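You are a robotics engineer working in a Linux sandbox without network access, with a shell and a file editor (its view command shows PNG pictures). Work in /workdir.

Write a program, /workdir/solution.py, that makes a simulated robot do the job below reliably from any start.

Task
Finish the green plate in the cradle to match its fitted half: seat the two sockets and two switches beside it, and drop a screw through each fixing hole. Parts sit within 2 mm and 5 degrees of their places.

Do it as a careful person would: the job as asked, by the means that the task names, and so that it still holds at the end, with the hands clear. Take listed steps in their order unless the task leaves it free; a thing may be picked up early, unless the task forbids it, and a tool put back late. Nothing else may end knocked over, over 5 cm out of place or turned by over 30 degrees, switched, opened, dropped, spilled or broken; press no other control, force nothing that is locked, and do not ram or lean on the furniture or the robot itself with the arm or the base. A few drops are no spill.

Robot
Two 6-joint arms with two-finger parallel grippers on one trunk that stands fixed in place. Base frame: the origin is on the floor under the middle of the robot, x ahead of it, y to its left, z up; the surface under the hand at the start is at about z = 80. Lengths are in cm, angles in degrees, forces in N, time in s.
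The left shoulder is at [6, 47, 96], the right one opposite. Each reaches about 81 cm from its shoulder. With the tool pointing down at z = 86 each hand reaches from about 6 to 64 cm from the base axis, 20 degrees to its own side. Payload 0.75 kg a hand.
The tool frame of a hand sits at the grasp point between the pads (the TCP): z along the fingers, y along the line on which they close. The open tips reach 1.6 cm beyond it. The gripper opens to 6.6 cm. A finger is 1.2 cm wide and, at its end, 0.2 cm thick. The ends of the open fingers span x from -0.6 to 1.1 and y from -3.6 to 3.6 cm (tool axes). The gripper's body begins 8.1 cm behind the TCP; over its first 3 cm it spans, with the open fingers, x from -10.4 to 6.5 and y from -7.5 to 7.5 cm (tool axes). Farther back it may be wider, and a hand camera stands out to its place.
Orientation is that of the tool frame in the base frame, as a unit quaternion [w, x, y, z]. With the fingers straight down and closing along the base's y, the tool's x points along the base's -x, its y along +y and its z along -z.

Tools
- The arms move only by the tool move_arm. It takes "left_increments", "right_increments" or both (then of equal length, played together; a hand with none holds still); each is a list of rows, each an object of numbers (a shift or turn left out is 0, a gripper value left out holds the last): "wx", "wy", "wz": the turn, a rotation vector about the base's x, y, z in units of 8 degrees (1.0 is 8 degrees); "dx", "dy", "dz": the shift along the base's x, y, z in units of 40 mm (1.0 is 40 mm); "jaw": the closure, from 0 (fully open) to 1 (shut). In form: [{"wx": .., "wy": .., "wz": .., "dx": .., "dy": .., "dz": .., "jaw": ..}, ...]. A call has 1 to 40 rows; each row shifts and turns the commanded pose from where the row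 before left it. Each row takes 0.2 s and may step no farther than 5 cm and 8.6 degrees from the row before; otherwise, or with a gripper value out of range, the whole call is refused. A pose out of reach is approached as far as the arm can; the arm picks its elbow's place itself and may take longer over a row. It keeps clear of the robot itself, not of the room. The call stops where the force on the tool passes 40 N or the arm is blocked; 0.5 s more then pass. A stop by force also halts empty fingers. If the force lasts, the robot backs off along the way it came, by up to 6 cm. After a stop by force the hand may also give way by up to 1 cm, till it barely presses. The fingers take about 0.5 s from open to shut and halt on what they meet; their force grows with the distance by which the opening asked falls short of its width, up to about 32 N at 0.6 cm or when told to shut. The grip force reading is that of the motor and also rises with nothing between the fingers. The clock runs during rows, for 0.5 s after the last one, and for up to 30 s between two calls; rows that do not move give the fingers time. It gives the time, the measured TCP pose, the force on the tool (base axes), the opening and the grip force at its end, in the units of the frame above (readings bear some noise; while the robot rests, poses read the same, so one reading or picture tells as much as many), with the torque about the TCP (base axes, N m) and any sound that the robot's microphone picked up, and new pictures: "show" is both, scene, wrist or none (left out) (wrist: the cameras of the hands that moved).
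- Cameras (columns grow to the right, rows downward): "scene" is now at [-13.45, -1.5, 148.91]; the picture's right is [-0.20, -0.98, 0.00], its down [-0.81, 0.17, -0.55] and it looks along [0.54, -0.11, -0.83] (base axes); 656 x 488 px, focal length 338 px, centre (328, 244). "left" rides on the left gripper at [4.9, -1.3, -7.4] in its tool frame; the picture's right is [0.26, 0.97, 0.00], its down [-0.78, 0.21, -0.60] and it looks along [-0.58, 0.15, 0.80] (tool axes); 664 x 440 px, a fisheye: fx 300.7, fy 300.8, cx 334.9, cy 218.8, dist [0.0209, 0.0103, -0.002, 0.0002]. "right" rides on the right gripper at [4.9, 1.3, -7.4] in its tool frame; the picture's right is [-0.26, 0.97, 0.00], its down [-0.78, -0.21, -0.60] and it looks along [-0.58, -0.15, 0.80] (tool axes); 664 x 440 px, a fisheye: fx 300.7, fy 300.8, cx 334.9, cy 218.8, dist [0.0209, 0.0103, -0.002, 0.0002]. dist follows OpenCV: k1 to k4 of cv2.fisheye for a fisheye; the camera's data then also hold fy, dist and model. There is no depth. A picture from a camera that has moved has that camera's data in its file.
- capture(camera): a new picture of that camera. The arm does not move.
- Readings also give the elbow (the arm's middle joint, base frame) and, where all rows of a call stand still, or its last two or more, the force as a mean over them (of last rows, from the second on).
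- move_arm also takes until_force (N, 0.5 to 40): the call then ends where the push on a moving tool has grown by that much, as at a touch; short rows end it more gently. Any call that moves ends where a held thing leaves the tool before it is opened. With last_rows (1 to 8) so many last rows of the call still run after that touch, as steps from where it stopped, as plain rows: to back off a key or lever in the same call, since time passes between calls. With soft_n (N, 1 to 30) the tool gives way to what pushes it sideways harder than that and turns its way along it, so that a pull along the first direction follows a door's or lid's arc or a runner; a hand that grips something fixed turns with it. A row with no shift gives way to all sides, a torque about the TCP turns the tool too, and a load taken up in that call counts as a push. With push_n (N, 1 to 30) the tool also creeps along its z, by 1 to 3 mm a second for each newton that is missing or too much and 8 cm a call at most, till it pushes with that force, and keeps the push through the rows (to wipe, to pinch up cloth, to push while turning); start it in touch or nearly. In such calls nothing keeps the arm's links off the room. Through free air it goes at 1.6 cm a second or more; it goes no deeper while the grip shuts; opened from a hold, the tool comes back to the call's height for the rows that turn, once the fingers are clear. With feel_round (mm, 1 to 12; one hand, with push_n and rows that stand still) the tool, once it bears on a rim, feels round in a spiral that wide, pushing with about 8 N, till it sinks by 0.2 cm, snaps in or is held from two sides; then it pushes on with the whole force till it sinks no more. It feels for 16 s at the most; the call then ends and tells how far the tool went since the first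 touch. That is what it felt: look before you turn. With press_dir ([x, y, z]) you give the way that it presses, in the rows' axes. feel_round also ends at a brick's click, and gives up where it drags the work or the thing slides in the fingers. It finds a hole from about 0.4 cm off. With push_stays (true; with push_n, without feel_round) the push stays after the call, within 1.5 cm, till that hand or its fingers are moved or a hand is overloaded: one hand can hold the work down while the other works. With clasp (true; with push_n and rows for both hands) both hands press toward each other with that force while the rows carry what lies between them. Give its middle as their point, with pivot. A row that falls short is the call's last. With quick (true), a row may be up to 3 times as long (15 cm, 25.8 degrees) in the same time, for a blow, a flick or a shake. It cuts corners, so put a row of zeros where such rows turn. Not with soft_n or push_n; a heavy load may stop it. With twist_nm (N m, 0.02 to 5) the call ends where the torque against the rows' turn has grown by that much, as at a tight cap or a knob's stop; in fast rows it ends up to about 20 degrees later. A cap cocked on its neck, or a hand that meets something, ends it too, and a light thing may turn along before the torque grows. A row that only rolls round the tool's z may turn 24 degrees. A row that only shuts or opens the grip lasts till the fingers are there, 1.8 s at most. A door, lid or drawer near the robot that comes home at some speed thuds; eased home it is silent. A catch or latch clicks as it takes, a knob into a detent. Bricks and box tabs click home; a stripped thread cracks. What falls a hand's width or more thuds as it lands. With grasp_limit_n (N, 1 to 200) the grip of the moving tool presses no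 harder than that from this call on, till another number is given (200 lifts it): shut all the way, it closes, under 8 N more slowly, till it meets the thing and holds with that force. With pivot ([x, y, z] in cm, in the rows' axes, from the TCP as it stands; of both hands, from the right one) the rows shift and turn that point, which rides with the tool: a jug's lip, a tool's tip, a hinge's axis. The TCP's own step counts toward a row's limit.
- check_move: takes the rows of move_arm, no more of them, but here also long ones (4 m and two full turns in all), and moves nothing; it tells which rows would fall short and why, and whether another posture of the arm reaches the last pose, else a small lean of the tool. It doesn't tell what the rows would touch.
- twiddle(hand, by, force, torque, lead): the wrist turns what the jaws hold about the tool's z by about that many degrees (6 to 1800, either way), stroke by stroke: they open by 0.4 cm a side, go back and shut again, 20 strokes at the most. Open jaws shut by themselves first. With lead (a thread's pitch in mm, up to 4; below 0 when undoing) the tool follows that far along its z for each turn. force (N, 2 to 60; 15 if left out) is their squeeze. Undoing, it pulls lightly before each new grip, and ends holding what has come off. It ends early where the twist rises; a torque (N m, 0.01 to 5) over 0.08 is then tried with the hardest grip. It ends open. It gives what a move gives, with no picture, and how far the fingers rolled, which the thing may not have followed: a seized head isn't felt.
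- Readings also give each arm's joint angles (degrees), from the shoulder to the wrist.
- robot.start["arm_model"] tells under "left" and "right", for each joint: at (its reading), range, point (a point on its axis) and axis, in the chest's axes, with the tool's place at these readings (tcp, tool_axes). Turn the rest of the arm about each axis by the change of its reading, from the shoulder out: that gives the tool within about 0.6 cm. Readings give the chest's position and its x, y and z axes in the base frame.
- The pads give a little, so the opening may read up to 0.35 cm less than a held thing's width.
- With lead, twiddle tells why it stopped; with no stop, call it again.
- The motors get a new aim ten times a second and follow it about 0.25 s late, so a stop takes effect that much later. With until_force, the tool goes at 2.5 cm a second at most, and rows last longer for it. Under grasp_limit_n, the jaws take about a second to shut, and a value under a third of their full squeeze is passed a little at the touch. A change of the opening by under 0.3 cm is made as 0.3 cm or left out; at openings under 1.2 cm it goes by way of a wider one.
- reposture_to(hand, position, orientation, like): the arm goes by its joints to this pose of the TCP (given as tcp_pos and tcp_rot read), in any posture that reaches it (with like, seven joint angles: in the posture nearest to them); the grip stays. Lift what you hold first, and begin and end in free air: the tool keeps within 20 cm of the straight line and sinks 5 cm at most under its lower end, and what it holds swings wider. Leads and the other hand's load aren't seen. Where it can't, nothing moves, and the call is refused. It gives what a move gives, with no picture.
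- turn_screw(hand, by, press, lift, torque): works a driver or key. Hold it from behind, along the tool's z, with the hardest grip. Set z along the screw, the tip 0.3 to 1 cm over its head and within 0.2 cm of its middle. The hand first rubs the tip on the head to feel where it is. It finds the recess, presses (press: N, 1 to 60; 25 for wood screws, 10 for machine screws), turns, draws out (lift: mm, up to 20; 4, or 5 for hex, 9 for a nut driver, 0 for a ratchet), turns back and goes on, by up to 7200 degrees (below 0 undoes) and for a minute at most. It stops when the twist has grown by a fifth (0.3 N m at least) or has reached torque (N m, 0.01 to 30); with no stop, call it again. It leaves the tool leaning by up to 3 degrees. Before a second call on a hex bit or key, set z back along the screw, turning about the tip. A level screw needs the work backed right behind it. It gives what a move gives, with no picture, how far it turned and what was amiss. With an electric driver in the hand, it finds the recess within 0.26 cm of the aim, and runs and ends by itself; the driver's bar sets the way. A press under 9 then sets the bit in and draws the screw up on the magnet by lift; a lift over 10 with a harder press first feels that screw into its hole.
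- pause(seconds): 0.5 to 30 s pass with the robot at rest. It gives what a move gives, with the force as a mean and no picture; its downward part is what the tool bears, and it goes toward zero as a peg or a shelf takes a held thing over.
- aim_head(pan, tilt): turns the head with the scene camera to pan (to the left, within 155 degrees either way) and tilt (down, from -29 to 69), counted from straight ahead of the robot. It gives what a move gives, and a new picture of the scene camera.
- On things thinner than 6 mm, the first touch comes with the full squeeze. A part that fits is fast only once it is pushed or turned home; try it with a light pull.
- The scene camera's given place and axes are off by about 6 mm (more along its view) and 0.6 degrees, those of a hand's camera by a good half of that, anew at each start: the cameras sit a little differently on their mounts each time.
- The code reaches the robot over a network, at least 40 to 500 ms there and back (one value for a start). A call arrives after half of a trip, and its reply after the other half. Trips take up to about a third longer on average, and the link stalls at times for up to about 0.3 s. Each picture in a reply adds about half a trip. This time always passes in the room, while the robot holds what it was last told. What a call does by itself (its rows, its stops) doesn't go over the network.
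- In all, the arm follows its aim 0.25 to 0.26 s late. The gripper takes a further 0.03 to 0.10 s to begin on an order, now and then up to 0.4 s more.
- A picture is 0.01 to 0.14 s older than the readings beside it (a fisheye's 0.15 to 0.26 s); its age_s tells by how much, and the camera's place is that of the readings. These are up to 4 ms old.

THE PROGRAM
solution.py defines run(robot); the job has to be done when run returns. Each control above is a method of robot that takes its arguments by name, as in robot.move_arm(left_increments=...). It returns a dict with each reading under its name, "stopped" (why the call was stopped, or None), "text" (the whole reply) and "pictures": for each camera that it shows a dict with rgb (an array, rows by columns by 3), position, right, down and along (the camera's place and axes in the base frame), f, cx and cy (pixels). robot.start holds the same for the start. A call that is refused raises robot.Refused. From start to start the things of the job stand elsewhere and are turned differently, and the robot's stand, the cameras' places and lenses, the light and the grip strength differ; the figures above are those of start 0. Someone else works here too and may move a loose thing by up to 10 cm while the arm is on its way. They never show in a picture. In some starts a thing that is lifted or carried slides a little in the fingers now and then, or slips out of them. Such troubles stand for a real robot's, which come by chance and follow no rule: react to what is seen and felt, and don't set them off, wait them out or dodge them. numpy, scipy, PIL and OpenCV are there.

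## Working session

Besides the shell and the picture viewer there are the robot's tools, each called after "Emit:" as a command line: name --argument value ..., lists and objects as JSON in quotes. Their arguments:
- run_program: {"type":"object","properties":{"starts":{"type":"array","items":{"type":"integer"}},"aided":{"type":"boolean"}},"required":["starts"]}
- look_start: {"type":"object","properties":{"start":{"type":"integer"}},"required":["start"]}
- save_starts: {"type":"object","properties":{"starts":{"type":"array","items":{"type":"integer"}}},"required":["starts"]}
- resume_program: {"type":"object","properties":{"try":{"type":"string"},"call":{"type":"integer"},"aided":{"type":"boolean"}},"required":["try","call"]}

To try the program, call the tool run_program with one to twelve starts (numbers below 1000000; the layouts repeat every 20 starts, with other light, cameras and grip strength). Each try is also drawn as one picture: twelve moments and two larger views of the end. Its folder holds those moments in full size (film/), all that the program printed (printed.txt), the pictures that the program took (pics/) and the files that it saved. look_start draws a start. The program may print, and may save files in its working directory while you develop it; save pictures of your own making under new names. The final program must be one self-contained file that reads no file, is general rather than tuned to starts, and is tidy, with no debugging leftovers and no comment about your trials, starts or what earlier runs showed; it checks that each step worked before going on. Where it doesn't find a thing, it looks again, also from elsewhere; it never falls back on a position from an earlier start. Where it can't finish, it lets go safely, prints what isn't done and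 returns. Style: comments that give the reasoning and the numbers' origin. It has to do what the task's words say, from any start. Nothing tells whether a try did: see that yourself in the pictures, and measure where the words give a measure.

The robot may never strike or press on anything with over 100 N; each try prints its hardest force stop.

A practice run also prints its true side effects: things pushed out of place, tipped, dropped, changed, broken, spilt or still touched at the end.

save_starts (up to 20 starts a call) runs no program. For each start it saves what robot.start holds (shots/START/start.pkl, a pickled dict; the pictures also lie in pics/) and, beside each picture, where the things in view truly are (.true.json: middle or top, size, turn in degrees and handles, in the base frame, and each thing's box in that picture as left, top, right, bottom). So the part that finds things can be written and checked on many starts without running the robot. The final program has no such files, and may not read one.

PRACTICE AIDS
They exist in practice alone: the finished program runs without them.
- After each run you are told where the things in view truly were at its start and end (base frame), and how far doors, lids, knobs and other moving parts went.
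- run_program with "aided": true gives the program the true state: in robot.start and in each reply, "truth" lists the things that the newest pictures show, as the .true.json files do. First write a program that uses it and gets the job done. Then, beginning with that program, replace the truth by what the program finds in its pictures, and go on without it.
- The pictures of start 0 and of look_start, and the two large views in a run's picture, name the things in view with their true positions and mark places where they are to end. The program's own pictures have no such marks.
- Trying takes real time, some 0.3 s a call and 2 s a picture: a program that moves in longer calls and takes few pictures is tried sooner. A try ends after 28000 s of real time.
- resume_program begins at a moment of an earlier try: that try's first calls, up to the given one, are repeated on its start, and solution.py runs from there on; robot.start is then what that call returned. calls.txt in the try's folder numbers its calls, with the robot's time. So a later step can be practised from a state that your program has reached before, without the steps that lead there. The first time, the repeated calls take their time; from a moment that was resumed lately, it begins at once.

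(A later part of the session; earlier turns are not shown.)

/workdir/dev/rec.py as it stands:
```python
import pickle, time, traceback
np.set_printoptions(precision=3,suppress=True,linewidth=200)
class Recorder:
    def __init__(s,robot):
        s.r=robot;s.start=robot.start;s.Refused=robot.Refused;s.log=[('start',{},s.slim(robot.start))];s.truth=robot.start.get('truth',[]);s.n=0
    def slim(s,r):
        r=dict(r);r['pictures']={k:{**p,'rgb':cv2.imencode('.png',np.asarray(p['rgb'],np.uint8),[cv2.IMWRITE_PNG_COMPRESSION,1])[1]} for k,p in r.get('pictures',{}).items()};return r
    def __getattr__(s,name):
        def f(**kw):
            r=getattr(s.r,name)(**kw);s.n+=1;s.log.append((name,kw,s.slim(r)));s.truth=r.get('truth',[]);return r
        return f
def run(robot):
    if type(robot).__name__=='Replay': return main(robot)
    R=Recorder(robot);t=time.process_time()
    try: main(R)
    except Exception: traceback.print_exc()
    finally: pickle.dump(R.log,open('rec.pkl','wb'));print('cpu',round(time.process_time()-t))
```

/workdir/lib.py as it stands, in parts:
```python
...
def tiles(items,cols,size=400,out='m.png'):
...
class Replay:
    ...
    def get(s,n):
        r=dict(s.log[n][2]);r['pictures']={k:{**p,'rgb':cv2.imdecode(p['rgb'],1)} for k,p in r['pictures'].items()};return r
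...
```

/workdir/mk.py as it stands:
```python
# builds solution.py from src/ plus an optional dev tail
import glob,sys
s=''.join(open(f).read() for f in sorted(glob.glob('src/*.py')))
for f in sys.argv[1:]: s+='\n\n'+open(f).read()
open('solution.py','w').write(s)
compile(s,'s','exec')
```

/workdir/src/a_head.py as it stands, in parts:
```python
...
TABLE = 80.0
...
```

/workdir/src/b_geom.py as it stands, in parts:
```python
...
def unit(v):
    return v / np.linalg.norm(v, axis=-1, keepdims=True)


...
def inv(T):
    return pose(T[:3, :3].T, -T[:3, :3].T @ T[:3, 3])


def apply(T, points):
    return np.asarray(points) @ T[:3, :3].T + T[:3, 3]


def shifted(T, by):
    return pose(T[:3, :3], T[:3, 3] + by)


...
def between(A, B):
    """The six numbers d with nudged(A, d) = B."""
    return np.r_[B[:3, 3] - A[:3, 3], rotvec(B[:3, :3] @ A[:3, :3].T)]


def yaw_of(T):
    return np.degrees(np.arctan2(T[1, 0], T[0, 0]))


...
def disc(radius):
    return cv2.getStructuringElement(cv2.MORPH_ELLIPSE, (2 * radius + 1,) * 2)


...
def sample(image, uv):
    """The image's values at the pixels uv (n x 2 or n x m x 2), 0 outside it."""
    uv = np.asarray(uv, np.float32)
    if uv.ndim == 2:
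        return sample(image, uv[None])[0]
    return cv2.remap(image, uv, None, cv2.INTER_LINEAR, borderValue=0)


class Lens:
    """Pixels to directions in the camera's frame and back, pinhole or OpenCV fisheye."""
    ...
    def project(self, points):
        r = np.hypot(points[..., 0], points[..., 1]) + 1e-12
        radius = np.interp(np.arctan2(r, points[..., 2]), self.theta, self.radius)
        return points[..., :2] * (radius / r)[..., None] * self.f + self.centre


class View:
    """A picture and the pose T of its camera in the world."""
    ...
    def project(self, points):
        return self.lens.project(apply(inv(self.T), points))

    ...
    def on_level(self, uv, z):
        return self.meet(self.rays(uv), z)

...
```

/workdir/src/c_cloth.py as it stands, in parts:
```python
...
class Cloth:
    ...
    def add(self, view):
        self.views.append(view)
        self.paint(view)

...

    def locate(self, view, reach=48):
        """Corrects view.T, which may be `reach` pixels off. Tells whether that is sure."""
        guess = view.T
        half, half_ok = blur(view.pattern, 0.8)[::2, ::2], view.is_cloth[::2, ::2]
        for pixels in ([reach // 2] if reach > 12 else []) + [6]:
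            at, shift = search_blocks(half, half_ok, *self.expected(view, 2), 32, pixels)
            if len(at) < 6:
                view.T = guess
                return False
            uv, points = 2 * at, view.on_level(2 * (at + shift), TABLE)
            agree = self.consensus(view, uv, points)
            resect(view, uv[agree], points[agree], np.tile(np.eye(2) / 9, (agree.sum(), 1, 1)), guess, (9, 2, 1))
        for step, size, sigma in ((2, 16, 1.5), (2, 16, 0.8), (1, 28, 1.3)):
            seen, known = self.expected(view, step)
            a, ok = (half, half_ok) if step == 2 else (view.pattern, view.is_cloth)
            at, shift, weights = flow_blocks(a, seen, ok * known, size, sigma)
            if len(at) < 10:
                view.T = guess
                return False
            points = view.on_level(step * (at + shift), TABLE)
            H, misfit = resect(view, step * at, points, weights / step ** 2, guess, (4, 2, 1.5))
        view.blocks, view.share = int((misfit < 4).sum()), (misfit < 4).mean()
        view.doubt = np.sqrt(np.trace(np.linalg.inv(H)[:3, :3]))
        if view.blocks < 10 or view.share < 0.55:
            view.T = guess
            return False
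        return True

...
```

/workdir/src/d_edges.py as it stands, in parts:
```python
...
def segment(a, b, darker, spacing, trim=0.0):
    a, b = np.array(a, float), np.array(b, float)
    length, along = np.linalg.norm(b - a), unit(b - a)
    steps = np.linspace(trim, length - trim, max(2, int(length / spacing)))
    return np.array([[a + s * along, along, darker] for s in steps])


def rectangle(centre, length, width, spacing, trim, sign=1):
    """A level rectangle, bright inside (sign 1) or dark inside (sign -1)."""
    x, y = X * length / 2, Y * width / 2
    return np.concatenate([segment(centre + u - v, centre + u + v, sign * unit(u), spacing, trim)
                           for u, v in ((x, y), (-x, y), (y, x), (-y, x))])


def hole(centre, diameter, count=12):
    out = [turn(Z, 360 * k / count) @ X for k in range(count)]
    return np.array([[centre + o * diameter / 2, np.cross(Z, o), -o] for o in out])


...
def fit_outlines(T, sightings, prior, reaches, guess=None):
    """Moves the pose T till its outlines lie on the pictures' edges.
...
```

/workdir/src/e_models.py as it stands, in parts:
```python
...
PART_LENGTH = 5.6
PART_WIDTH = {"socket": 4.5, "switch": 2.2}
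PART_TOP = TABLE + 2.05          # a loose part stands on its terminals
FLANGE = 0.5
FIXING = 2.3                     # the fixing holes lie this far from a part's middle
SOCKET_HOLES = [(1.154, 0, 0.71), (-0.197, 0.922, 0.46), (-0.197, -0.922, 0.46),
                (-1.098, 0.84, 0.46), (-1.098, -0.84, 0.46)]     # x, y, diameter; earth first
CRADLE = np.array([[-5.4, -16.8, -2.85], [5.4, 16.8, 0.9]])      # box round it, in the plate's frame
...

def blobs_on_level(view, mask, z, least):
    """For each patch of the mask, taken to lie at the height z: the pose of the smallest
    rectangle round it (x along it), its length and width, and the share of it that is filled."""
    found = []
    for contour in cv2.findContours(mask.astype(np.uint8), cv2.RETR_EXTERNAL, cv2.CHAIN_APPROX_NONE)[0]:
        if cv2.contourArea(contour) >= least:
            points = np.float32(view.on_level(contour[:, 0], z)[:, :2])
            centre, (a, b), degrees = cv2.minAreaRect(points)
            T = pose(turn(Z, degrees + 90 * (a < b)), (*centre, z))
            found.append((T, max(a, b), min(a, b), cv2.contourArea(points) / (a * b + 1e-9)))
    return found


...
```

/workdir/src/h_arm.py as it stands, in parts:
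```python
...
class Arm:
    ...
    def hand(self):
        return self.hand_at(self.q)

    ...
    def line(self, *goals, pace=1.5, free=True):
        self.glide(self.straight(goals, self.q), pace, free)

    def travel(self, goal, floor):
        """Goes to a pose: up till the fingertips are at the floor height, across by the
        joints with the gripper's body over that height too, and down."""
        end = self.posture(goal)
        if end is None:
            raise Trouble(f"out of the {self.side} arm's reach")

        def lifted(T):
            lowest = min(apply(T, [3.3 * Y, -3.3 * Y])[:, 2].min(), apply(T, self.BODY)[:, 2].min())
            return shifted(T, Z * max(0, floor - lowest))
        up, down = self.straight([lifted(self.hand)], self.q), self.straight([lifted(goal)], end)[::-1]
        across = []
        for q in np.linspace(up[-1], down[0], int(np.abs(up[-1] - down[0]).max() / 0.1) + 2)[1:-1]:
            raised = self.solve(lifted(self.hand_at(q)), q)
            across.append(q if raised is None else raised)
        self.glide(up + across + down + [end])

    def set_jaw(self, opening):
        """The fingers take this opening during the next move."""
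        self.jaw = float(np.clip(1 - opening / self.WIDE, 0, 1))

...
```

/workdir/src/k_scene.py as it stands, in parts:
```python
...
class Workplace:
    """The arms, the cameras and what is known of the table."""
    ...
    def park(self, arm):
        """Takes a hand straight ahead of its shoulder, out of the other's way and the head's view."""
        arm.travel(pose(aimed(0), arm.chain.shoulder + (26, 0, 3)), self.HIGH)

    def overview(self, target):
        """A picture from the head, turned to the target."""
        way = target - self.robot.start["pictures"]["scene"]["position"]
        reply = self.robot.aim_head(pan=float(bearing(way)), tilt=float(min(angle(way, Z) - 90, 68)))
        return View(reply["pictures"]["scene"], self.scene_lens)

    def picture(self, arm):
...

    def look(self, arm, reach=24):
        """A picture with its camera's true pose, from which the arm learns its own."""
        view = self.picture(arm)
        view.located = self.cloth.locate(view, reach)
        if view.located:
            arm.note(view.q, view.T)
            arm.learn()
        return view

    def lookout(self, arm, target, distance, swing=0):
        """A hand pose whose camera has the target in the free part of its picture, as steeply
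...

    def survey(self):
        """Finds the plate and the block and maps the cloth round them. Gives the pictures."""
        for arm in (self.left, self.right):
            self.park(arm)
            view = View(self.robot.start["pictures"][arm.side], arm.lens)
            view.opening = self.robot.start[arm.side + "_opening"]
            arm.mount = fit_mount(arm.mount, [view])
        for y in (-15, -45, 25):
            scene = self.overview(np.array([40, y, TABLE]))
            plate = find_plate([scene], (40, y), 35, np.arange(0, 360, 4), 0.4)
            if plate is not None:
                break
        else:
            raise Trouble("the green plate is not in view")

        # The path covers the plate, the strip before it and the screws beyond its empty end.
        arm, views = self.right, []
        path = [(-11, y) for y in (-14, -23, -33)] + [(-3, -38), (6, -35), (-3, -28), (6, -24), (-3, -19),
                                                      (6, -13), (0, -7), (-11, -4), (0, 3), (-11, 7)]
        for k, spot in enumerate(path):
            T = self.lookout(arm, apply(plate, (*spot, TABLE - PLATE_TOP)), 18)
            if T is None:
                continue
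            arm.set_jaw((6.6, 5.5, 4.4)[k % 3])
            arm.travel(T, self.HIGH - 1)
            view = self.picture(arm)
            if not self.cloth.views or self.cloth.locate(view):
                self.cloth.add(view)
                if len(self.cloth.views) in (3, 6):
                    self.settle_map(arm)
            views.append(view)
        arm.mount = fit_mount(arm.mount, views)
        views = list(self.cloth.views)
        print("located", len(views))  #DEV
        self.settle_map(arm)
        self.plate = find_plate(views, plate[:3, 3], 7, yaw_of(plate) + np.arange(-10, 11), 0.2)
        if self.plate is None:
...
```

View /workdir/m.png

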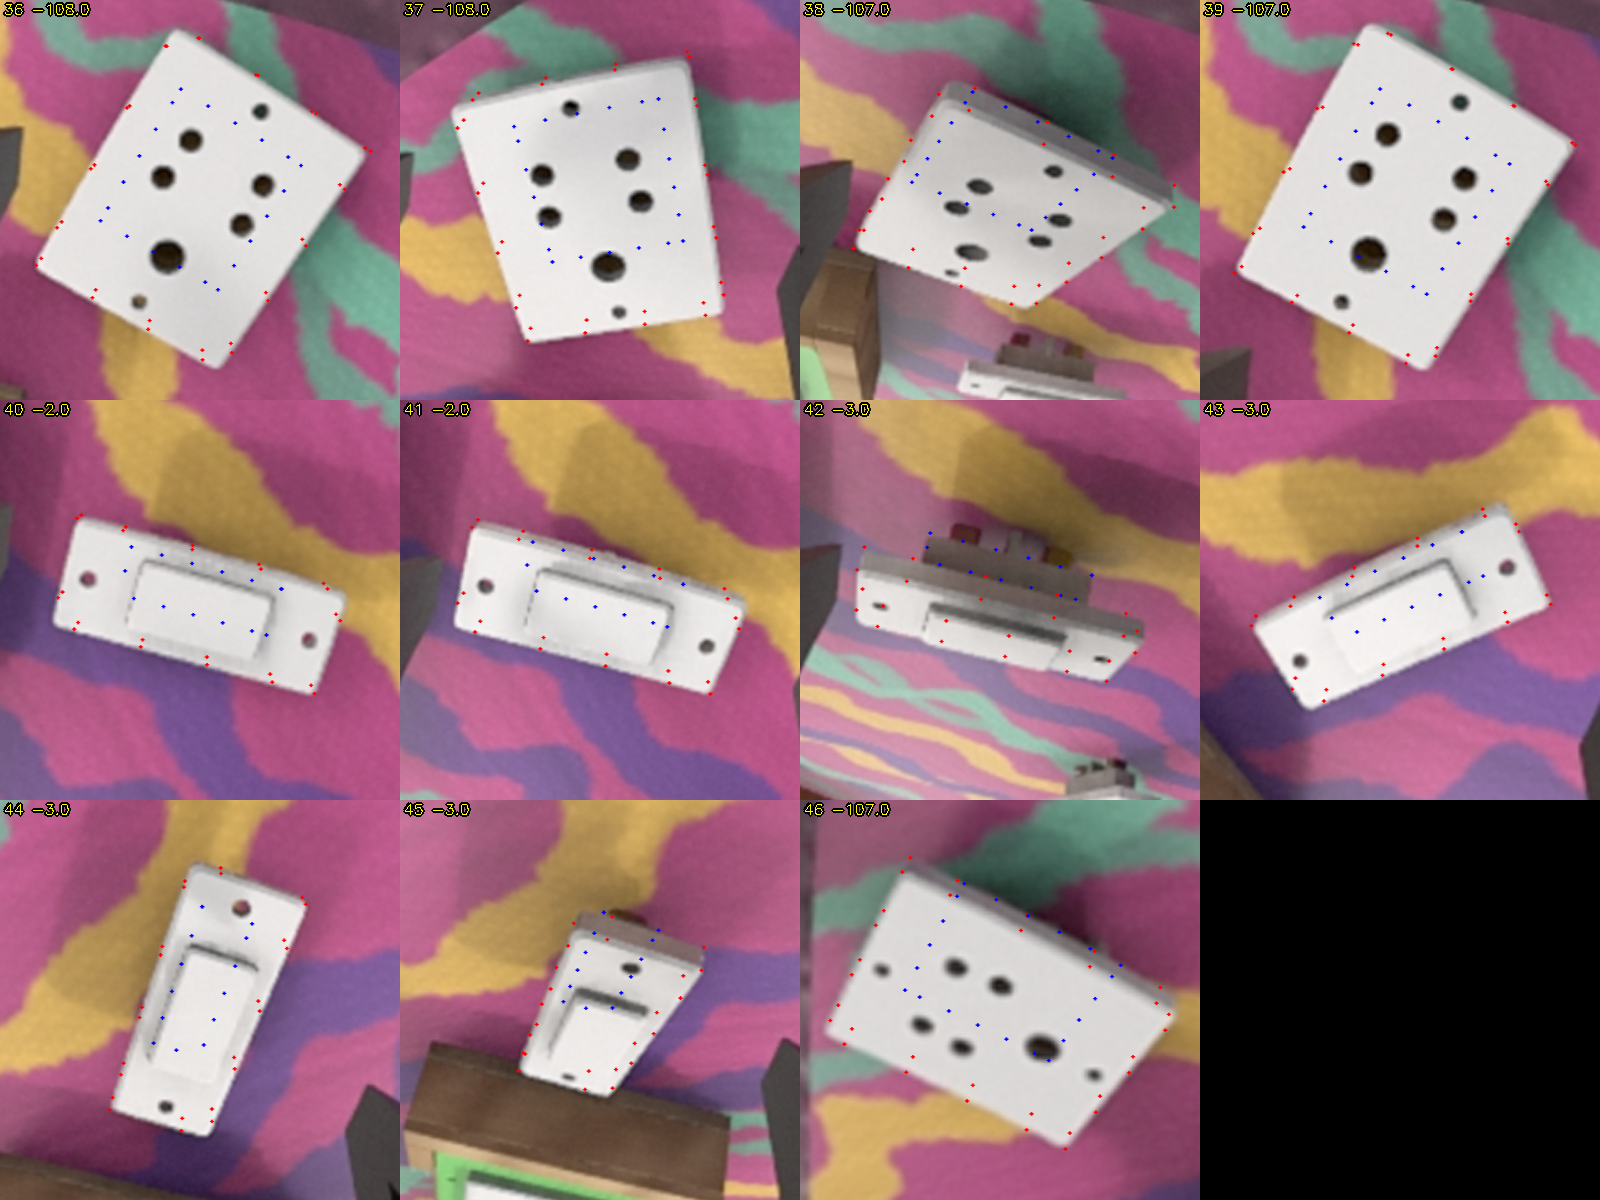

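```bash
cd /workdir && python3 - <<'E'
s=open('/workdir/src/e_models.py').read()
s=s.replace('''def blobs_on_level(''','''def part_sightings(view, T, kind):
    """A part's holes and the rim of its face. The rim is rounded, so the edge that shows
    moves round it with the line of sight; a side that faces the camera ends in a second edge."""
    eye, bevel = apply(inv(T), view.eye), 0.08
    half = np.array([PART_LENGTH, PART_WIDTH[kind], 0]) / 2
    face = [hole((x, 0, 0), 0.32, 10) for x in (FIXING, -FIXING)]
    face += [hole((x, y, 0), size) for x, y, size in SOCKET_HOLES if kind == "socket"]
    sides = []
    for out in (X, -X, Y, -Y):
        along = np.cross(Z, out)
        centre = out * (half - bevel) - bevel * Z
        grazed = unit(np.cross(along, eye - centre))
        top = centre + bevel * (grazed if grazed[2] > 0 else unit(out - grazed[2] * Z))
        face.append(segment(top - along * half, top + along * half, out, 0.15, 0.25))
        if grazed[2] < -0.3:
            bottom = centre - (FLANGE - 2 * bevel) * Z + bevel * grazed
            sides.append(segment(bottom - along * half, bottom + along * half, grazed, 0.3, 0.25))
    found = [(view, view.low, np.concatenate(face), 10, view.free)]
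    return found + [(view, 100 * view.low / (view.high + 10), outline, 8, view.free) for outline in sides]


def fit_part(view, kind, T, prior, reaches=(8, 4, 2, 2)):
    return fit_outlines(T, lambda T: part_sightings(view, T, kind), prior, reaches)


def part_box(kind):
    half = np.array([PART_LENGTH, PART_WIDTH[kind]]) / 2
    return np.array([[*-half, TABLE - PART_TOP], [*half, 0.35 * (kind == "switch")]])


def blobs_on_level(''')
s+='''

def box_distance(points, T, box):
    local = apply(inv(T), points)
    return np.linalg.norm(local - np.clip(local, *box), axis=-1)


def hand_points(opening):
    """Points on the fingers and on the front of the gripper's body, in the hand frame."""
    fingers = [(x, s * (opening / 2 + y), -d) for s in (1, -1) for d in (0, 0.5, 1, 1.5, 2.2, 3, 4, 5)
               for x in (-0.49 - 0.359 * d, 0, 0.49 + 0.198 * d) for y in (0.102 * d, 0.206 + 0.448 * d)]
    body = [(x, y, -9.65) for x in np.linspace(-10.7, 6.3, 9) for y in np.linspace(-7.5, 7.5, 9)]
    return np.array(fingers), np.array(body)
'''
open('/workdir/src/e_models.py','w').write(s)

s=open('/workdir/src/h_arm.py').read()
s=s.replace('''    def travel(self''','''    def settle(self, goal, tolerance, back, tries=6):
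        """Goes to a pose till the fingertips are within the tolerance (hand axes) of it. A joint
        that has stopped does not start again by a hair, so every second try backs off first."""
        for k in range(tries):
            self.line(*[shifted(goal, back)] * (k > 0 and k % 2 == 0), goal, pace=1.0)
            error = apply(inv(goal), self.hand[:3, 3])
            print("   settle", k, error.round(2))  #DEV
            if (np.abs(error) < tolerance).all():
                return True
        return False

    def travel(self''')
open('/workdir/src/h_arm.py','w').write(s)

s=open('/workdir/src/k_scene.py').read()
a=s.index("        path = [(-11, y)");b=s.index("        for k, spot in enumerate(path)")
s=s[:a]+'''        path = [(-12, -14), (-14, -17), (-14, -24), (-13, -33), (-6, -35), (3, -33), (-6, -27), (3, -24),
                (-6, -19), (3, -14), (-2, -7), (-13, -5), (-2, 2), (-13, 6)]
'''+s[b:]
s=s.replace("in (3, 6):","in (2, 3, 6):")
s=s.replace('''            view = self.picture(arm)
            if not self.cloth.views or self.cloth.locate(view):''','''            view = self.picture(arm)
            if not self.cloth.views or self.cloth.locate(view, 48, 0.35):''')
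s=s.replace("view.located = self.cloth.locate(view, reach)","view.located = self.cloth.locate(view, 24 if arm.sightings else 64, 0.55)")
s=s.replace("def look(self, arm, reach=24):","def look(self, arm):")
s=s.replace('''        if view.located:
''','''        print("   look", self.robot.n, arm.side, view.located, getattr(view, "blocks", 0), round(getattr(view, "share", 0), 2), between(arm.hand, view.T @ inv(arm.mount))[:3].round(2))  #DEV
        if view.located:
''')
s=s.replace('''    def survey(self):''','''    def cover(self, arm, target):
        """Extends the map to the target, in steps that overlap what is known of it. An arm that
        has not found itself on the map yet begins with a look at the known part."""
        for _ in range(6):
            middles = np.array([view.on_level([view.lens.centre * (1, 0.5)], TABLE)[0] for view in self.cloth.views])
            way = (target - middles) * (1, 1, 0)
            k = np.argmin(np.linalg.norm(way, axis=1))
            distance = np.linalg.norm(way[k])
            if distance < 7 and arm.sightings:
                return
            steps = (min(distance, 11),) if arm.sightings else (0, 5, 10)
            poses = [self.lookout(arm, middles[k] + step * unit(way[k]), 20) for step in steps]
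            poses = [T for T in poses if T is not None]
            if not poses:
                return
            arm.set_jaw(arm.WIDE)
            arm.travel(poses[0], self.HIGH - 1)
            view = self.look(arm)
            if not view.located:
                return
            self.cloth.add(view)

    def survey(self):''')
open('/workdir/src/k_scene.py','w').write(s)
s=open('/workdir/src/c_cloth.py').read()
s=s.replace("def locate(self, view, reach=48):","def locate(self, view, reach, needed):").replace("view.share < 0.55","view.share < needed")
open('/workdir/src/c_cloth.py','w').write(s)
E
cat > src/m_parts.py <<'E'


# ---------------------------------------------------------------- sockets and switches

class Part:
    def __init__(self, kind, T):
        self.kind, self.T = kind, T


def spot_parts(view, plate):
    """The loose parts in a picture, roughly: white patches of a part's size with cloth round them."""
    mask = cv2.morphologyEx(np.uint8(view.white & (view.free > 0)), cv2.MORPH_CLOSE, disc(1))
    parts = []
    for T, length, width, fill in blobs_on_level(view, mask, PART_TOP - 0.15, 50):
        kind = "socket" if width > 3.5 else "switch"
        if not (4.6 < length < 7 and -0.8 < width - PART_WIDTH[kind] < 1.3 and fill > 0.65):
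            continue
        ring = apply(T, rectangle(np.zeros(3), length + 2.5, width + 2.5, 0.3, 0)[:, 0])
        on_cloth = sample(np.float32(view.magenta), view.project(ring)).mean() > 0.25
        if on_cloth and 1 < box_distance(T[:3, 3], plate, CRADLE) < 40:
            parts.append(Part(kind, shifted(T, 0.15 * Z)))
    return parts
E
cat > dev/t_survey.py <<'E'
def main(robot):
    W=Workplace(robot);W.survey()
    W.park(W.right)
    v=W.overview(apply(W.plate,(0,12,0)))
    for p in spot_parts(v,W.plate): print(p.kind,p.T[:3,3],round(yaw_of(p.T)))
E
cat >> dev/rec.py <<'E'
import builtins
_LOG=open('log.txt','w') if __name__!='lib' else None
def print(*a,**k):
    builtins.print(*a,**k,file=_LOG,flush=True)
say=builtins.print
E
python3 mk.py dev/rec.py dev/t_survey.py
```

```text
(no output)
```

Emit:
run_program --starts '[20,21,22,23,24,26,28,30,34,38]' --aided true

```text
start 20: the program ran to its end; ended at 85 s after 33 calls; force stops 0; side effects: none; picture: runs/012_start20/film.png
truly, at the start (base frame, cm): six amp socket middle [53.3, -0.4, 81.0], turned 172.0 degrees; fixing screw middle [23.8, -28.4, 80.9], turned 98.0 degrees; fixing screw middle [22.2, -32.7, 80.9], turned -166.0 degrees; piano switch middle [37.0, 12.4, 81.2], turned -2.0 degrees; fixing screw middle [27.6, -41.4, 80.9], turned -108.0 degrees; piano switch middle [51.3, 19.0, 81.2], turned -112.0 degrees; fixing screw middle [36.2, -28.8, 80.9], turned -12.0 degrees; six amp socket middle [27.0, 9.4, 81.0], turned -108.0 degrees; half-fitted plate middle [37.8, -10.0, 82.4], turned -90.0 degrees; cover plate middle [56.8, -28.4, 80.1], turned 164.0 degrees
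truly, at the end (base frame, cm): six amp socket middle [53.3, -0.4, 81.0], turned 172.0 degrees; fixing screw middle [23.8, -28.4, 80.9], turned 98.0 degrees; fixing screw middle [22.2, -32.7, 80.9], turned -166.0 degrees; piano switch middle [37.0, 12.4, 81.2], turned -2.0 degrees; fixing screw middle [27.6, -41.4, 80.9], turned -108.0 degrees; piano switch middle [51.3, 19.0, 81.2], turned -112.0 degrees; fixing screw middle [36.3, -32.3, 81.7], turned -90.0 degrees; fixing screw middle [36.2, -28.8, 80.9], turned -12.0 degrees; six amp socket middle [27.0, 9.4, 81.0], turned -108.0 degrees; fixing screw middle [36.3, -37.9, 81.7], turned -90.0 degrees; cover plate middle [56.8, -28.4, 80.1], turned 164.0 degrees
truly, parts that move: fan regulator knob turns from 0 (shut) to 240 (open) degrees: 0 at the start, 0 to 0 on the way, 0 at the end

start 21: the program ran to its end; ended at 94 s after 33 calls; force stops 0; side effects: none; picture: runs/012_start21/film.png
truly, at the start (base frame, cm): six amp socket middle [55.8, 3.3, 81.0], turned -116.0 degrees; fixing screw middle [31.6, -38.4, 80.8], turned 172.0 degrees; fixing screw middle [29.1, -42.0, 80.9], turned 72.0 degrees; piano switch middle [24.7, 18.3, 81.2], turned -94.0 degrees; fixing screw middle [23.7, -46.0, 80.9], turned 114.0 degrees; fixing screw middle [29.2, -36.5, 80.9], turned -85.0 degrees; piano switch middle [39.9, 10.5, 81.2], turned 72.0 degrees; six amp socket middle [27.3, 8.7, 81.0], turned 172.0 degrees; half-fitted plate middle [37.8, -15.0, 82.4], turned -90.0 degrees; cover plate middle [56.8, -33.4, 80.1], turned 164.0 degrees; upturned back box middle [75.1, -2.7, 82.3], turned -143.0 degrees
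truly, at the end (base frame, cm): six amp socket middle [55.8, 3.3, 81.0], turned -116.0 degrees; fixing screw middle [31.6, -38.4, 80.8], turned 172.0 degrees; fixing screw middle [29.1, -42.0, 80.9], turned 72.0 degrees; piano switch middle [24.7, 18.3, 81.2], turned -94.0 degrees; fixing screw middle [23.7, -46.0, 80.9], turned 114.0 degrees; fixing screw middle [29.2, -36.5, 80.9], turned -85.0 degrees; piano switch middle [39.9, 10.5, 81.2], turned 72.0 degrees; fixing screw middle [36.3, -37.3, 81.7], turned -90.0 degrees; six amp socket middle [27.3, 8.7, 81.0], turned 172.0 degrees; fixing screw middle [39.8, -44.6, 80.2], turned 105.0 degrees; cover plate middle [56.8, -33.4, 80.1], turned 164.0 degrees; half-fitted plate middle [37.8, -15.0, 82.4], turned -90.0 degrees; cover plate middle [73.5, -38.2, 84.7], turned -127.0 degrees
truly, parts that move: fan regulator knob turns from 0 (shut) to 240 (open) degrees: 0 at the start, 0 to 0 on the way, 0 at the end

start 22: the program ran to its end; ended at 82 s after 33 calls; force stops 0; side effects: none; picture: runs/012_start22/film.png
truly, at the start (base frame, cm): six amp socket middle [36.2, 5.6, 81.0], turned -54.0 degrees; fixing screw middle [23.8, -37.0, 80.9], turned 25.0 degrees; fixing screw middle [40.6, -48.0, 80.2], turned -101.0 degrees; piano switch middle [30.9, 20.6, 81.2], turned -67.0 degrees; fixing screw middle [34.8, -38.6, 80.9], turned 76.0 degrees; fixing screw middle [29.3, -43.1, 80.9], turned 51.0 degrees; piano switch middle [34.0, 14.1, 81.2], turned 3.0 degrees; fixing screw middle [41.7, -43.6, 80.2], turned 118.0 degrees; fixing screw middle [36.3, -45.1, 81.7], turned -90.0 degrees; six amp socket middle [26.4, 8.3, 81.0], turned 28.0 degrees; fixing screw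 middle [36.3, -47.9, 81.7], turned -90.0 degrees; fixing screw middle [39.7, -55.7, 80.9], turned -27.0 degrees; two-socket carton middle [62.2, -89.0, 81.5], turned -126.0 degrees; cover plate middle [56.8, -38.4, 80.1], turned 164.0 degrees; four-switch carton middle [58.7, -93.7, 81.5], turned 54.0 degrees; two-socket carton middle [55.2, -98.5, 81.5], turned -126.0 degrees
truly, at the end (base frame, cm): six amp socket middle [36.2, 5.6, 81.0], turned -54.0 degrees; fixing screw middle [23.8, -37.0, 80.9], turned 25.0 degrees; fixing screw middle [40.6, -48.0, 80.2], turned -101.0 degrees; piano switch middle [30.9, 20.6, 81.2], turned -67.0 degrees; fixing screw middle [34.8, -38.6, 80.9], turned 76.0 degrees; fixing screw middle [29.3, -43.1, 80.9], turned 51.0 degrees; piano switch middle [34.0, 14.1, 81.2], turned 3.0 degrees; fixing screw middle [41.7, -43.6, 80.2], turned 118.0 degrees; six amp socket middle [26.4, 8.3, 81.0], turned 28.0 degrees; cover plate middle [56.8, -38.4, 80.1], turned 164.0 degrees; half-fitted plate middle [37.8, -20.0, 82.4], turned -90.0 degrees; cover plate middle [73.5, -43.2, 84.7], turned -127.0 degrees
truly, parts that move: fan regulator knob turns from 0 (shut) to 240 (open) degrees: 0 at the start, 0 to 0 on the way, 0 at the end; red fan regulator board second rocker turns from -8 (shut) to 8 (open) degrees: -8 at the start, -8 to -8 on the way, -8 at the end

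start 23: the program ran to its end; ended at 84 s after 33 calls; force stops 0; side effects: none; picture: runs/012_start23/film.png
truly, at the start (base frame, cm): six amp socket middle [65.1, -10.7, 81.0], turned -55.0 degrees; piano switch middle [38.6, 5.7, 81.2], turned 29.0 degrees; piano switch middle [46.7, 9.7, 81.2], turned 167.0 degrees; six amp socket middle [46.6, -1.6, 81.0], turned -100.0 degrees; half-fitted plate middle [47.8, -25.0, 82.4], turned -90.0 degrees
truly, at the end (base frame, cm): six amp socket middle [65.1, -10.7, 81.0], turned -55.0 degrees; fixing screw middle [33.2, -52.6, 80.9], turned -78.0 degrees; piano switch middle [38.6, 5.7, 81.2], turned 29.0 degrees; piano switch middle [46.7, 9.7, 81.2], turned 167.0 degrees; six amp socket middle [46.6, -1.6, 81.0], turned -100.0 degrees; half-fitted plate middle [47.8, -25.0, 82.4], turned -90.0 degrees; cover plate middle [66.8, -43.4, 80.1], turned 164.0 degrees
truly, parts that move: fan regulator knob turns from 0 (shut) to 240 (open) degrees: 0 at the start, 0 to 0 on the way, 0 at the end

start 24: the program ran to its end; ended at 86 s after 33 calls; force stops 0; side effects: none; picture: runs/012_start24/film.png
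truly, at the start (base frame, cm): six amp socket middle [52.1, 3.8, 81.0], turned 164.0 degrees; fixing screw middle [23.1, -37.1, 80.2], turned 66.0 degrees; fixing screw middle [33.3, -45.1, 81.7], turned -90.0 degrees; piano switch middle [35.5, 8.5, 81.2], turned -47.0 degrees; fixing screw middle [30.8, -37.9, 80.2], turned -79.0 degrees; piano switch middle [56.0, 16.7, 81.2], turned -7.0 degrees; six amp socket middle [26.6, 0.4, 81.0], turned -24.0 degrees; fixing screw middle [35.9, -56.8, 80.9], turned -135.0 degrees; half-fitted plate middle [37.8, -20.0, 82.4], turned -90.0 degrees; cover plate middle [56.8, -38.4, 80.1], turned 164.0 degrees
truly, at the end (base frame, cm): six amp socket middle [52.1, 3.8, 81.0], turned 164.0 degrees; fixing screw middle [23.1, -37.1, 80.2], turned 66.0 degrees; fixing screw middle [33.3, -45.1, 81.7], turned -90.0 degrees; piano switch middle [35.5, 8.5, 81.2], turned -47.0 degrees; fixing screw middle [30.8, -37.9, 80.2], turned -79.0 degrees; piano switch middle [56.0, 16.7, 81.2], turned -7.0 degrees; fixing screw middle [35.2, -36.9, 80.9], turned 39.0 degrees; six amp socket middle [26.6, 0.4, 81.0], turned -24.0 degrees; fixing screw middle [35.9, -56.8, 80.9], turned -135.0 degrees; cover plate middle [56.8, -38.4, 80.1], turned 164.0 degrees; half-fitted plate middle [37.8, -20.0, 82.4], turned -90.0 degrees; cover plate middle [73.5, -43.2, 84.7], turned -127.0 degrees
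truly, parts that move: fan regulator knob turns from 0 (shut) to 240 (open) degrees: 0 at the start, 0 to 0 on the way, 0 at the end; red fan regulator board second rocker turns from -8 (shut) to 8 (open) degrees: -8 at the start, -8 to -8 on the way, -8 at the end

start 26: the program ran to its end; ended at 88 s after 33 calls; force stops 0; side effects: none; picture: runs/012_start26/film.png
truly, at the start (base frame, cm): six amp socket middle [43.4, 0.3, 81.0], turned 60.0 degrees; fixing screw middle [24.7, -36.5, 80.9], turned 37.0 degrees; fixing screw middle [22.2, -54.4, 80.9], turned -10.0 degrees; piano switch middle [33.3, 3.9, 81.2], turned -19.0 degrees; fixing screw middle [27.2, -54.5, 80.9], turned 57.0 degrees; piano switch middle [42.8, 12.7, 81.2], turned -135.0 degrees; fixing screw middle [28.8, -39.6, 80.9], turned 111.0 degrees; six amp socket middle [25.9, -8.1, 81.0], turned 148.0 degrees; half-fitted plate middle [37.8, -25.0, 82.4], turned -90.0 degrees; cover plate middle [56.8, -43.4, 80.1], turned 164.0 degrees
truly, at the end (base frame, cm): six amp socket middle [43.4, 0.3, 81.0], turned 60.0 degrees; fixing screw middle [24.7, -36.5, 80.9], turned 37.0 degrees; fixing screw middle [22.2, -54.4, 80.9], turned -10.0 degrees; piano switch middle [33.3, 3.9, 81.2], turned -19.0 degrees; fixing screw middle [33.3, -52.9, 81.7], turned -90.0 degrees; fixing screw middle [27.2, -54.5, 80.9], turned 57.0 degrees; piano switch middle [42.8, 12.7, 81.2], turned -135.0 degrees; fixing screw middle [28.8, -39.6, 80.9], turned 111.0 degrees; fixing screw middle [41.2, -46.5, 80.2], turned -169.0 degrees; six amp socket middle [25.9, -8.1, 81.0], turned 148.0 degrees; fixing screw middle [34.0, -44.0, 80.9], turned -96.0 degrees; cover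 plate middle [56.8, -43.4, 80.1], turned 164.0 degrees; half-fitted plate middle [37.8, -25.0, 82.4], turned -90.0 degrees; cover plate middle [73.5, -48.2, 84.7], turned -127.0 degrees
truly, parts that move: fan regulator knob turns from 0 (shut) to 240 (open) degrees: 0 at the start, 0 to 0 on the way, 0 at the end; red fan regulator board second rocker turns from -8 (shut) to 8 (open) degrees: -8 at the start, -8 to -8 on the way, -8 at the end

start 28: the program ran to its end; ended at 98 s after 33 calls; force stops 0; side effects: none; picture: runs/012_start28/film.png
truly, at the start (base frame, cm): six amp socket middle [57.1, 12.3, 81.0], turned -141.0 degrees; fixing screw middle [35.5, -27.3, 80.9], turned -168.0 degrees; fixing screw middle [43.3, -35.1, 81.7], turned -90.0 degrees; piano switch middle [42.2, 24.9, 81.2], turned 60.0 degrees; fixing screw middle [39.0, -49.8, 80.9], turned -166.0 degrees; fixing screw middle [36.2, -46.1, 80.9], turned -93.0 degrees; piano switch middle [67.6, 14.5, 81.2], turned -38.0 degrees; fixing screw middle [50.7, -41.0, 80.2], turned -90.0 degrees; six amp socket middle [43.7, 13.2, 81.0], turned 84.0 degrees; fixing screw middle [50.0, -36.3, 80.9], turned 64.0 degrees; fixing screw middle [51.4, -44.4, 80.2], turned -96.0 degrees; half-fitted plate middle [47.8, -10.0, 82.4], turned -90.0 degrees; cover plate middle [66.8, -28.4, 80.1], turned 164.0 degrees
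truly, at the end (base frame, cm): six amp socket middle [57.1, 12.3, 81.0], turned -141.0 degrees; fixing screw middle [35.5, -27.3, 80.9], turned -168.0 degrees; fixing screw middle [43.3, -35.1, 81.7], turned -90.0 degrees; piano switch middle [42.2, 24.9, 81.2], turned 60.0 degrees; piano switch middle [67.6, 14.5, 81.2], turned -38.0 degrees; fixing screw middle [50.7, -41.0, 80.2], turned -90.0 degrees; six amp socket middle [43.7, 13.2, 81.0], turned 84.0 degrees; fixing screw middle [50.0, -36.3, 80.9], turned 64.0 degrees; fixing screw middle [51.4, -44.4, 80.2], turned -96.0 degrees; cover plate middle [66.8, -28.4, 80.1], turned 164.0 degrees
truly, parts that move: fan regulator knob turns from 0 (shut) to 240 (open) degrees: 0 at the start, 0 to 0 on the way, 0 at the end

start 30: the simulator could not run this start; take another

start 34: the program ran to its end; ended at 90 s after 33 calls; force stops 0; side effects: none; picture: runs/012_start34/film.png
truly, at the start (base frame, cm): six amp socket middle [44.0, 16.9, 81.0], turned -85.0 degrees; fixing screw middle [33.6, -22.8, 80.9], turned -18.0 degrees; piano switch middle [31.5, 26.8, 81.2], turned -116.0 degrees; piano switch middle [51.3, 22.6, 81.2], turned -20.0 degrees; fixing screw middle [42.0, -30.3, 80.9], turned -60.0 degrees; six amp socket middle [33.5, 15.8, 81.0], turned -74.0 degrees; half-fitted plate middle [42.8, -10.0, 82.4], turned -90.0 degrees
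truly, at the end (base frame, cm): six amp socket middle [44.0, 16.9, 81.0], turned -85.0 degrees; fixing screw middle [33.6, -22.8, 80.9], turned -18.0 degrees; fixing screw middle [30.7, -24.5, 80.9], turned 89.0 degrees; piano switch middle [31.5, 26.8, 81.2], turned -116.0 degrees; fixing screw middle [35.5, -37.9, 80.2], turned 156.0 degrees; fixing screw middle [35.5, -41.1, 80.2], turned 78.0 degrees; piano switch middle [51.3, 22.6, 81.2], turned -20.0 degrees; fixing screw middle [42.0, -30.3, 80.9], turned -60.0 degrees; six amp socket middle [33.5, 15.8, 81.0], turned -74.0 degrees; cover plate middle [61.8, -28.4, 80.1], turned 164.0 degrees
truly, parts that move: fan regulator knob turns from 0 (shut) to 240 (open) degrees: 0 at the start, 0 to 0 on the way, 0 at the end

start 38: the program ran to its end; ended at 92 s after 33 calls; force stops 0; side effects: none; picture: runs/012_start38/film.png
truly, at the start (base frame, cm): six amp socket middle [51.7, 10.0, 81.0], turned -131.0 degrees; fixing screw middle [28.0, -34.3, 80.2], turned -29.0 degrees; piano switch middle [28.1, 23.3, 81.2], turned 45.0 degrees; fixing screw middle [31.1, -33.9, 80.9], turned -99.0 degrees; fixing screw middle [39.9, -51.8, 80.9], turned -161.0 degrees; piano switch middle [40.0, 21.6, 81.2], turned -106.0 degrees; fixing screw middle [43.4, -37.8, 80.9], turned 89.0 degrees; fixing screw middle [41.6, -41.2, 80.9], turned -8.0 degrees; six amp socket middle [35.9, 12.7, 81.0], turned -137.0 degrees; fixing screw middle [33.6, -42.9, 81.8], turned 162.0 degrees; fixing screw middle [42.3, -43.7, 80.9], turned 122.0 degrees; two-socket carton middle [62.2, -84.0, 81.5], turned -126.0 degrees; four-switch carton middle [58.7, -88.7, 81.5], turned 54.0 degrees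; two-socket carton middle [55.2, -93.5, 81.5], turned -126.0 degrees; torn carton middle [66.6, -85.7, 83.2], turned -80.0 degrees; cover plate middle [56.8, -33.4, 80.1], turned 164.0 degrees
truly, at the end (base frame, cm): six amp socket middle [51.7, 10.0, 81.0], turned -131.0 degrees; fixing screw middle [25.9, -21.8, 80.2], turned 176.0 degrees; fixing screw middle [28.0, -34.3, 80.2], turned -29.0 degrees; piano switch middle [28.1, 23.3, 81.2], turned 45.0 degrees; fixing screw middle [31.1, -33.9, 80.9], turned -99.0 degrees; piano switch middle [40.0, 21.6, 81.2], turned -106.0 degrees; six amp socket middle [35.9, 12.7, 81.0], turned -137.0 degrees; fixing screw middle [33.6, -42.9, 81.8], turned 162.0 degrees; cover plate middle [56.8, -33.4, 80.1], turned 164.0 degrees; half-fitted plate middle [37.8, -15.0, 82.4], turned -90.0 degrees; cover plate middle [73.5, -38.2, 84.7], turned -127.0 degrees
truly, parts that move: fan regulator knob turns from 0 (shut) to 240 (open) degrees: 0 at the start, 0 to 0 on the way, 0 at the end; red fan regulator board second rocker turns from -8 (shut) to 8 (open) degrees: -8 at the start, -8 to -8 on the way, -8 at the end
```

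```bash
cd /workdir; for d in runs/012_*; do echo $d; grep -v "^fit plate\|^mount" $d/log.txt | cut -c1-48 | tr '\n' '|' | tr -s ' '; echo; done; cat >> lib.py <<'E'
import io,contextlib
def truths(R,name,upto=None):
    T=[]
    for n,k,r in R.log[:upto]:
        for t in r.get('truth',[]):
            if t['name']==name and all(np.linalg.norm(np.subtract(t['centre'],u['centre']))>.4 for u in T): T.append(t)
    return T
def quiet(): return contextlib.redirect_stdout(io.StringIO())
E
cat > t.py <<'E'
from lib import *
for d in sorted(glob.glob('runs/012*/rec.pkl')):
    R=Replay(d.split('/')[1]);T=truths(R,'fixing screw');p=truths(R,'half-fitted plate')[0]['centre']
    print(d[5:16],len(T),p[:2],' '.join(f"({t['centre'][0]-p[0]:.1f},{t['centre'][1]-p[1]:.1f}{' B' if t['centre'][2]>81.3 else ''}{' t%d y%d'%(t['tilt'],t['yaw']) if t['tilt'] else ''})" for t in T))
E
python3 t.py
```

```text
runs/012_start20
plate [ 36.4 -11. 82.8] 0 0.78|located 14|plate [ 38. -10. 82.8] -1 0.89|block [ -3.23 -26.26 -1.05] 0 0.87|scale 1.002864294803303 [1. 1. 1.006 1. |block [ -3.19 -26.43 -1.05] 0 0.88|socket [26.281 8.245 82.05 ] 162|switch [36.14 11.124 82.05 ] 88|socket [52.269 -1.61 82.05 ] 81|switch [50.287 17.738 82.05 ] 161|cpu 15|
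runs/012_start21
plate [ 38. -15. 82.8] 0 0.75|located 14|plate [ 38.2 -15.2 82.8] -1 0.89|block [ -3.02 -26.65 -1.05] 0 0.88|scale 0.9963522484276226 [0.997 0.997 0.991 1.00|block [ -3.18 -26.44 -1.05] 0 0.88|switch [24.853 18.303 82.05 ] 175|socket [27.514 8.672 82.05 ] 82|switch [40.11 10.395 82.05 ] 162|socket [56.295 3.157 82.05 ] 155|cpu 14|
runs/012_start22
plate [ 38.4 -19. 82.8] 0 0.78|located 14|plate [ 37.8 -20.2 82.8] -1 0.91|block [ -3.02 -26.65 -1.05] 0 0.88|scale 0.998931871919643 [0.999 0.999 1. 0.997|block [ -3.05 -26.47 -1.05] 0 0.88|socket [26.949 9.459 82.05 ] 119|switch [31.542 21.855 82.05 ] 23|switch [34.608 15.286 82.05 ] 91|socket [36.823 6.685 82.05 ] 36|switch [ 66.694 -65.86 82.05 ] 166|cpu 15|
runs/012_start23
plate [ 46.8 -25.4 82.8] 0 0.7|located 14|plate [ 47.4 -24.8 82.8] 0 0.87|block [ -2.8 -26.2 -1.05] 0 0.88|scale 1.0035825348207246 [1.001 1.002 0.961 1. |block [ -3.12 -26.45 -1.05] 0 0.89|switch [37.129 4.801 82.05 ] 124|switch [44.834 9.1 82.05 ] 74|socket [44.941 -2.256 82.05 ] 170|socket [ 63.862 -11.154 82.05 ] 37|cpu 15|
runs/012_start24
plate [ 38.4 -20.6 82.8] 0 0.72|located 14|plate [ 38. -20. 82.8] 0 0.89|block [ -3. -26.6 -1.05] 0 0.89|scale 0.9944772917102765 [0.994 0.994 1. 1. |block [ -3.1 -26.42 -1.05] 0 0.88|socket [27.506 0.337 82.05 ] 64|switch [36.511 8.264 82.05 ] 39|socket [53.509 3.436 82.05 ] 74|cpu 15|
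runs/012_start26
plate [ 37.6 -24.6 82.8] 0 0.75|located 14|plate [ 38. -25. 82.8] -1 0.89|block [ -2.83 -26.45 -1.05] 0 0.88|scale 1.000747924809001 [0.999 0.998 1. 1. |block [ -3.09 -26.41 -1.05] 0 0.88|socket [25.659 -7.713 82.05 ] 57|switch [42.632 13.03 82.05 ] 132|socket [43.367 0.535 82.05 ] 148|cpu 15|
runs/012_start28
plate [49.6 -9.8 82.8] 0 0.74|located 14|plate [ 48.4 -10.2 82.8] 0 0.88|block [ -3.2 -26.6 -1.05] 0 0.88|scale 0.9912413669368495 [0.991 0.991 0.999 1. |block [ -3.11 -26.43 -1.05] 0 0.87|switch [43.732 25.705 82.05 ] 157|socket [45.156 14.076 82.05 ] 174|socket [59.011 13.077 82.05 ] 124|switch [69.778 15.164 82.05 ] 52|cpu 15|
runs/012_start34
plate [ 43.2 -10.2 82.8] 0 0.73|located 14|plate [42. -9.4 82.8] 0 0.88|block [ -3. -26.2 -1.05] 0 0.88|scale 1.0142876411026145 [1.013 1.014 1.012 1. |block [ -3.1 -26.5 -1.05] 0 0.89|switch [32.042 26.682 82.05 ] 157|socket [34.089 15.658 82.05 ] 16|socket [44.726 16.743 82.05 ] 3|switch [51.977 22.471 82.05 ] 70|cpu 15|
runs/012_start38
plate [ 38.4 -15.8 82.8] 0 0.77|located 14|plate [ 38.2 -15.2 82.8] -2 0.89|block [ -2.85 -26.5 -1.05] 0 0.87|scale 0.9967955482670773 [0.995 0.996 0.999 1. |block [ -3.12 -26.44 -1.05] 0 0.88|switch [28.844 22.665 82.05 ] 135|socket [36.566 12.103 82.05 ] 132|switch [40.727 20.97 82.05 ] 165|socket [52.805 9.875 82.05 ] 49|cpu 15|
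012_start20 8 [37.8, -10.0] (-14.0,-18.4) (-15.6,-22.7) (-10.2,-31.4) (-1.6,-18.8) (-7.4,-37.7) (-1.5,-22.3 B) (-1.5,-27.9 B) (-1.5,-30.7 B)
012_start21 8 [37.8, -15.0] (-6.2,-23.4 t22 y172) (-8.7,-27.0) (-14.1,-31.0) (-8.6,-21.5) (-1.5,-22.3 B) (-1.5,-25.1 B) (-1.5,-27.9 B) (2.0,-29.6 t85 y105)
012_start22 8 [37.8, -20.0] (-14.0,-17.0) (2.8,-28.0 t85 y-101) (-3.0,-18.6) (-8.5,-23.1) (3.9,-23.6 t85 y118) (-1.5,-25.1 B) (-1.5,-27.9 B) (1.9,-35.7)
012_start23 8 [47.8, -25.0] (-14.6,-27.6) (-8.8,-27.6) (0.5,-22.1) (-9.7,-31.9) (3.1,-23.7) (-1.5,-25.1 B) (8.6,-29.7) (2.9,-30.6)
012_start24 8 [37.8, -20.0] (-14.7,-17.1 t85 y66) (-4.5,-25.1 B) (-7.0,-17.9 t85 y-79) (-1.9,-36.8) (-2.6,-16.9) (6.5,-19.0) (4.6,-27.2) (6.9,-29.2)
012_start26 8 [37.8, -25.0] (-13.1,-11.5) (-15.6,-29.4) (-10.6,-29.5) (-9.0,-14.6) (-4.5,-27.9 B) (-3.8,-19.0) (3.4,-21.5 t85 y-169) (6.5,-23.2)
012_start28 8 [47.8, -10.0] (-12.3,-17.3) (-4.5,-25.1 B) (-8.8,-39.8) (-11.6,-36.1) (2.9,-31.0 t85 y-90) (2.2,-26.3) (3.6,-34.4 t84 y-96) (-1.5,-25.1 B)
012_start34 8 [42.8, -10.0] (-9.2,-12.8) (-0.8,-20.3) (-12.1,-14.5) (-7.3,-27.9 t85 y156) (-7.3,-31.1 t85 y78) (0.5,-25.9) (-1.8,-33.1) (6.1,-24.7)
012_start38 8 [37.8, -15.0] (-9.8,-19.3 t85 y-29) (-6.7,-18.9) (2.1,-36.8) (5.6,-22.8) (3.8,-26.2) (-4.2,-27.9 B t1 y162) (4.5,-28.7) (-11.9,-6.8 t85 y176)
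```

```bash
cd /workdir && cat > t.py <<'E'
from lib import *
it=[]
for d in ('012_start24','012_start26','012_start23'):
    R=Replay(d);p=R.get(len(R.log)-1)['pictures']['scene'];v=View(p,Lens(p))
    c=v.project(np.array([[40,2,82.]]))[0]
    im=v.rgb.copy();im[v.white]=[0,0,255]
    it+=[(v.rgb,c,85,d),(im,c,85)]
tiles(it[::2]+it[1::2],3,450)
E
python3 t.py
```

```text
(no output)
```

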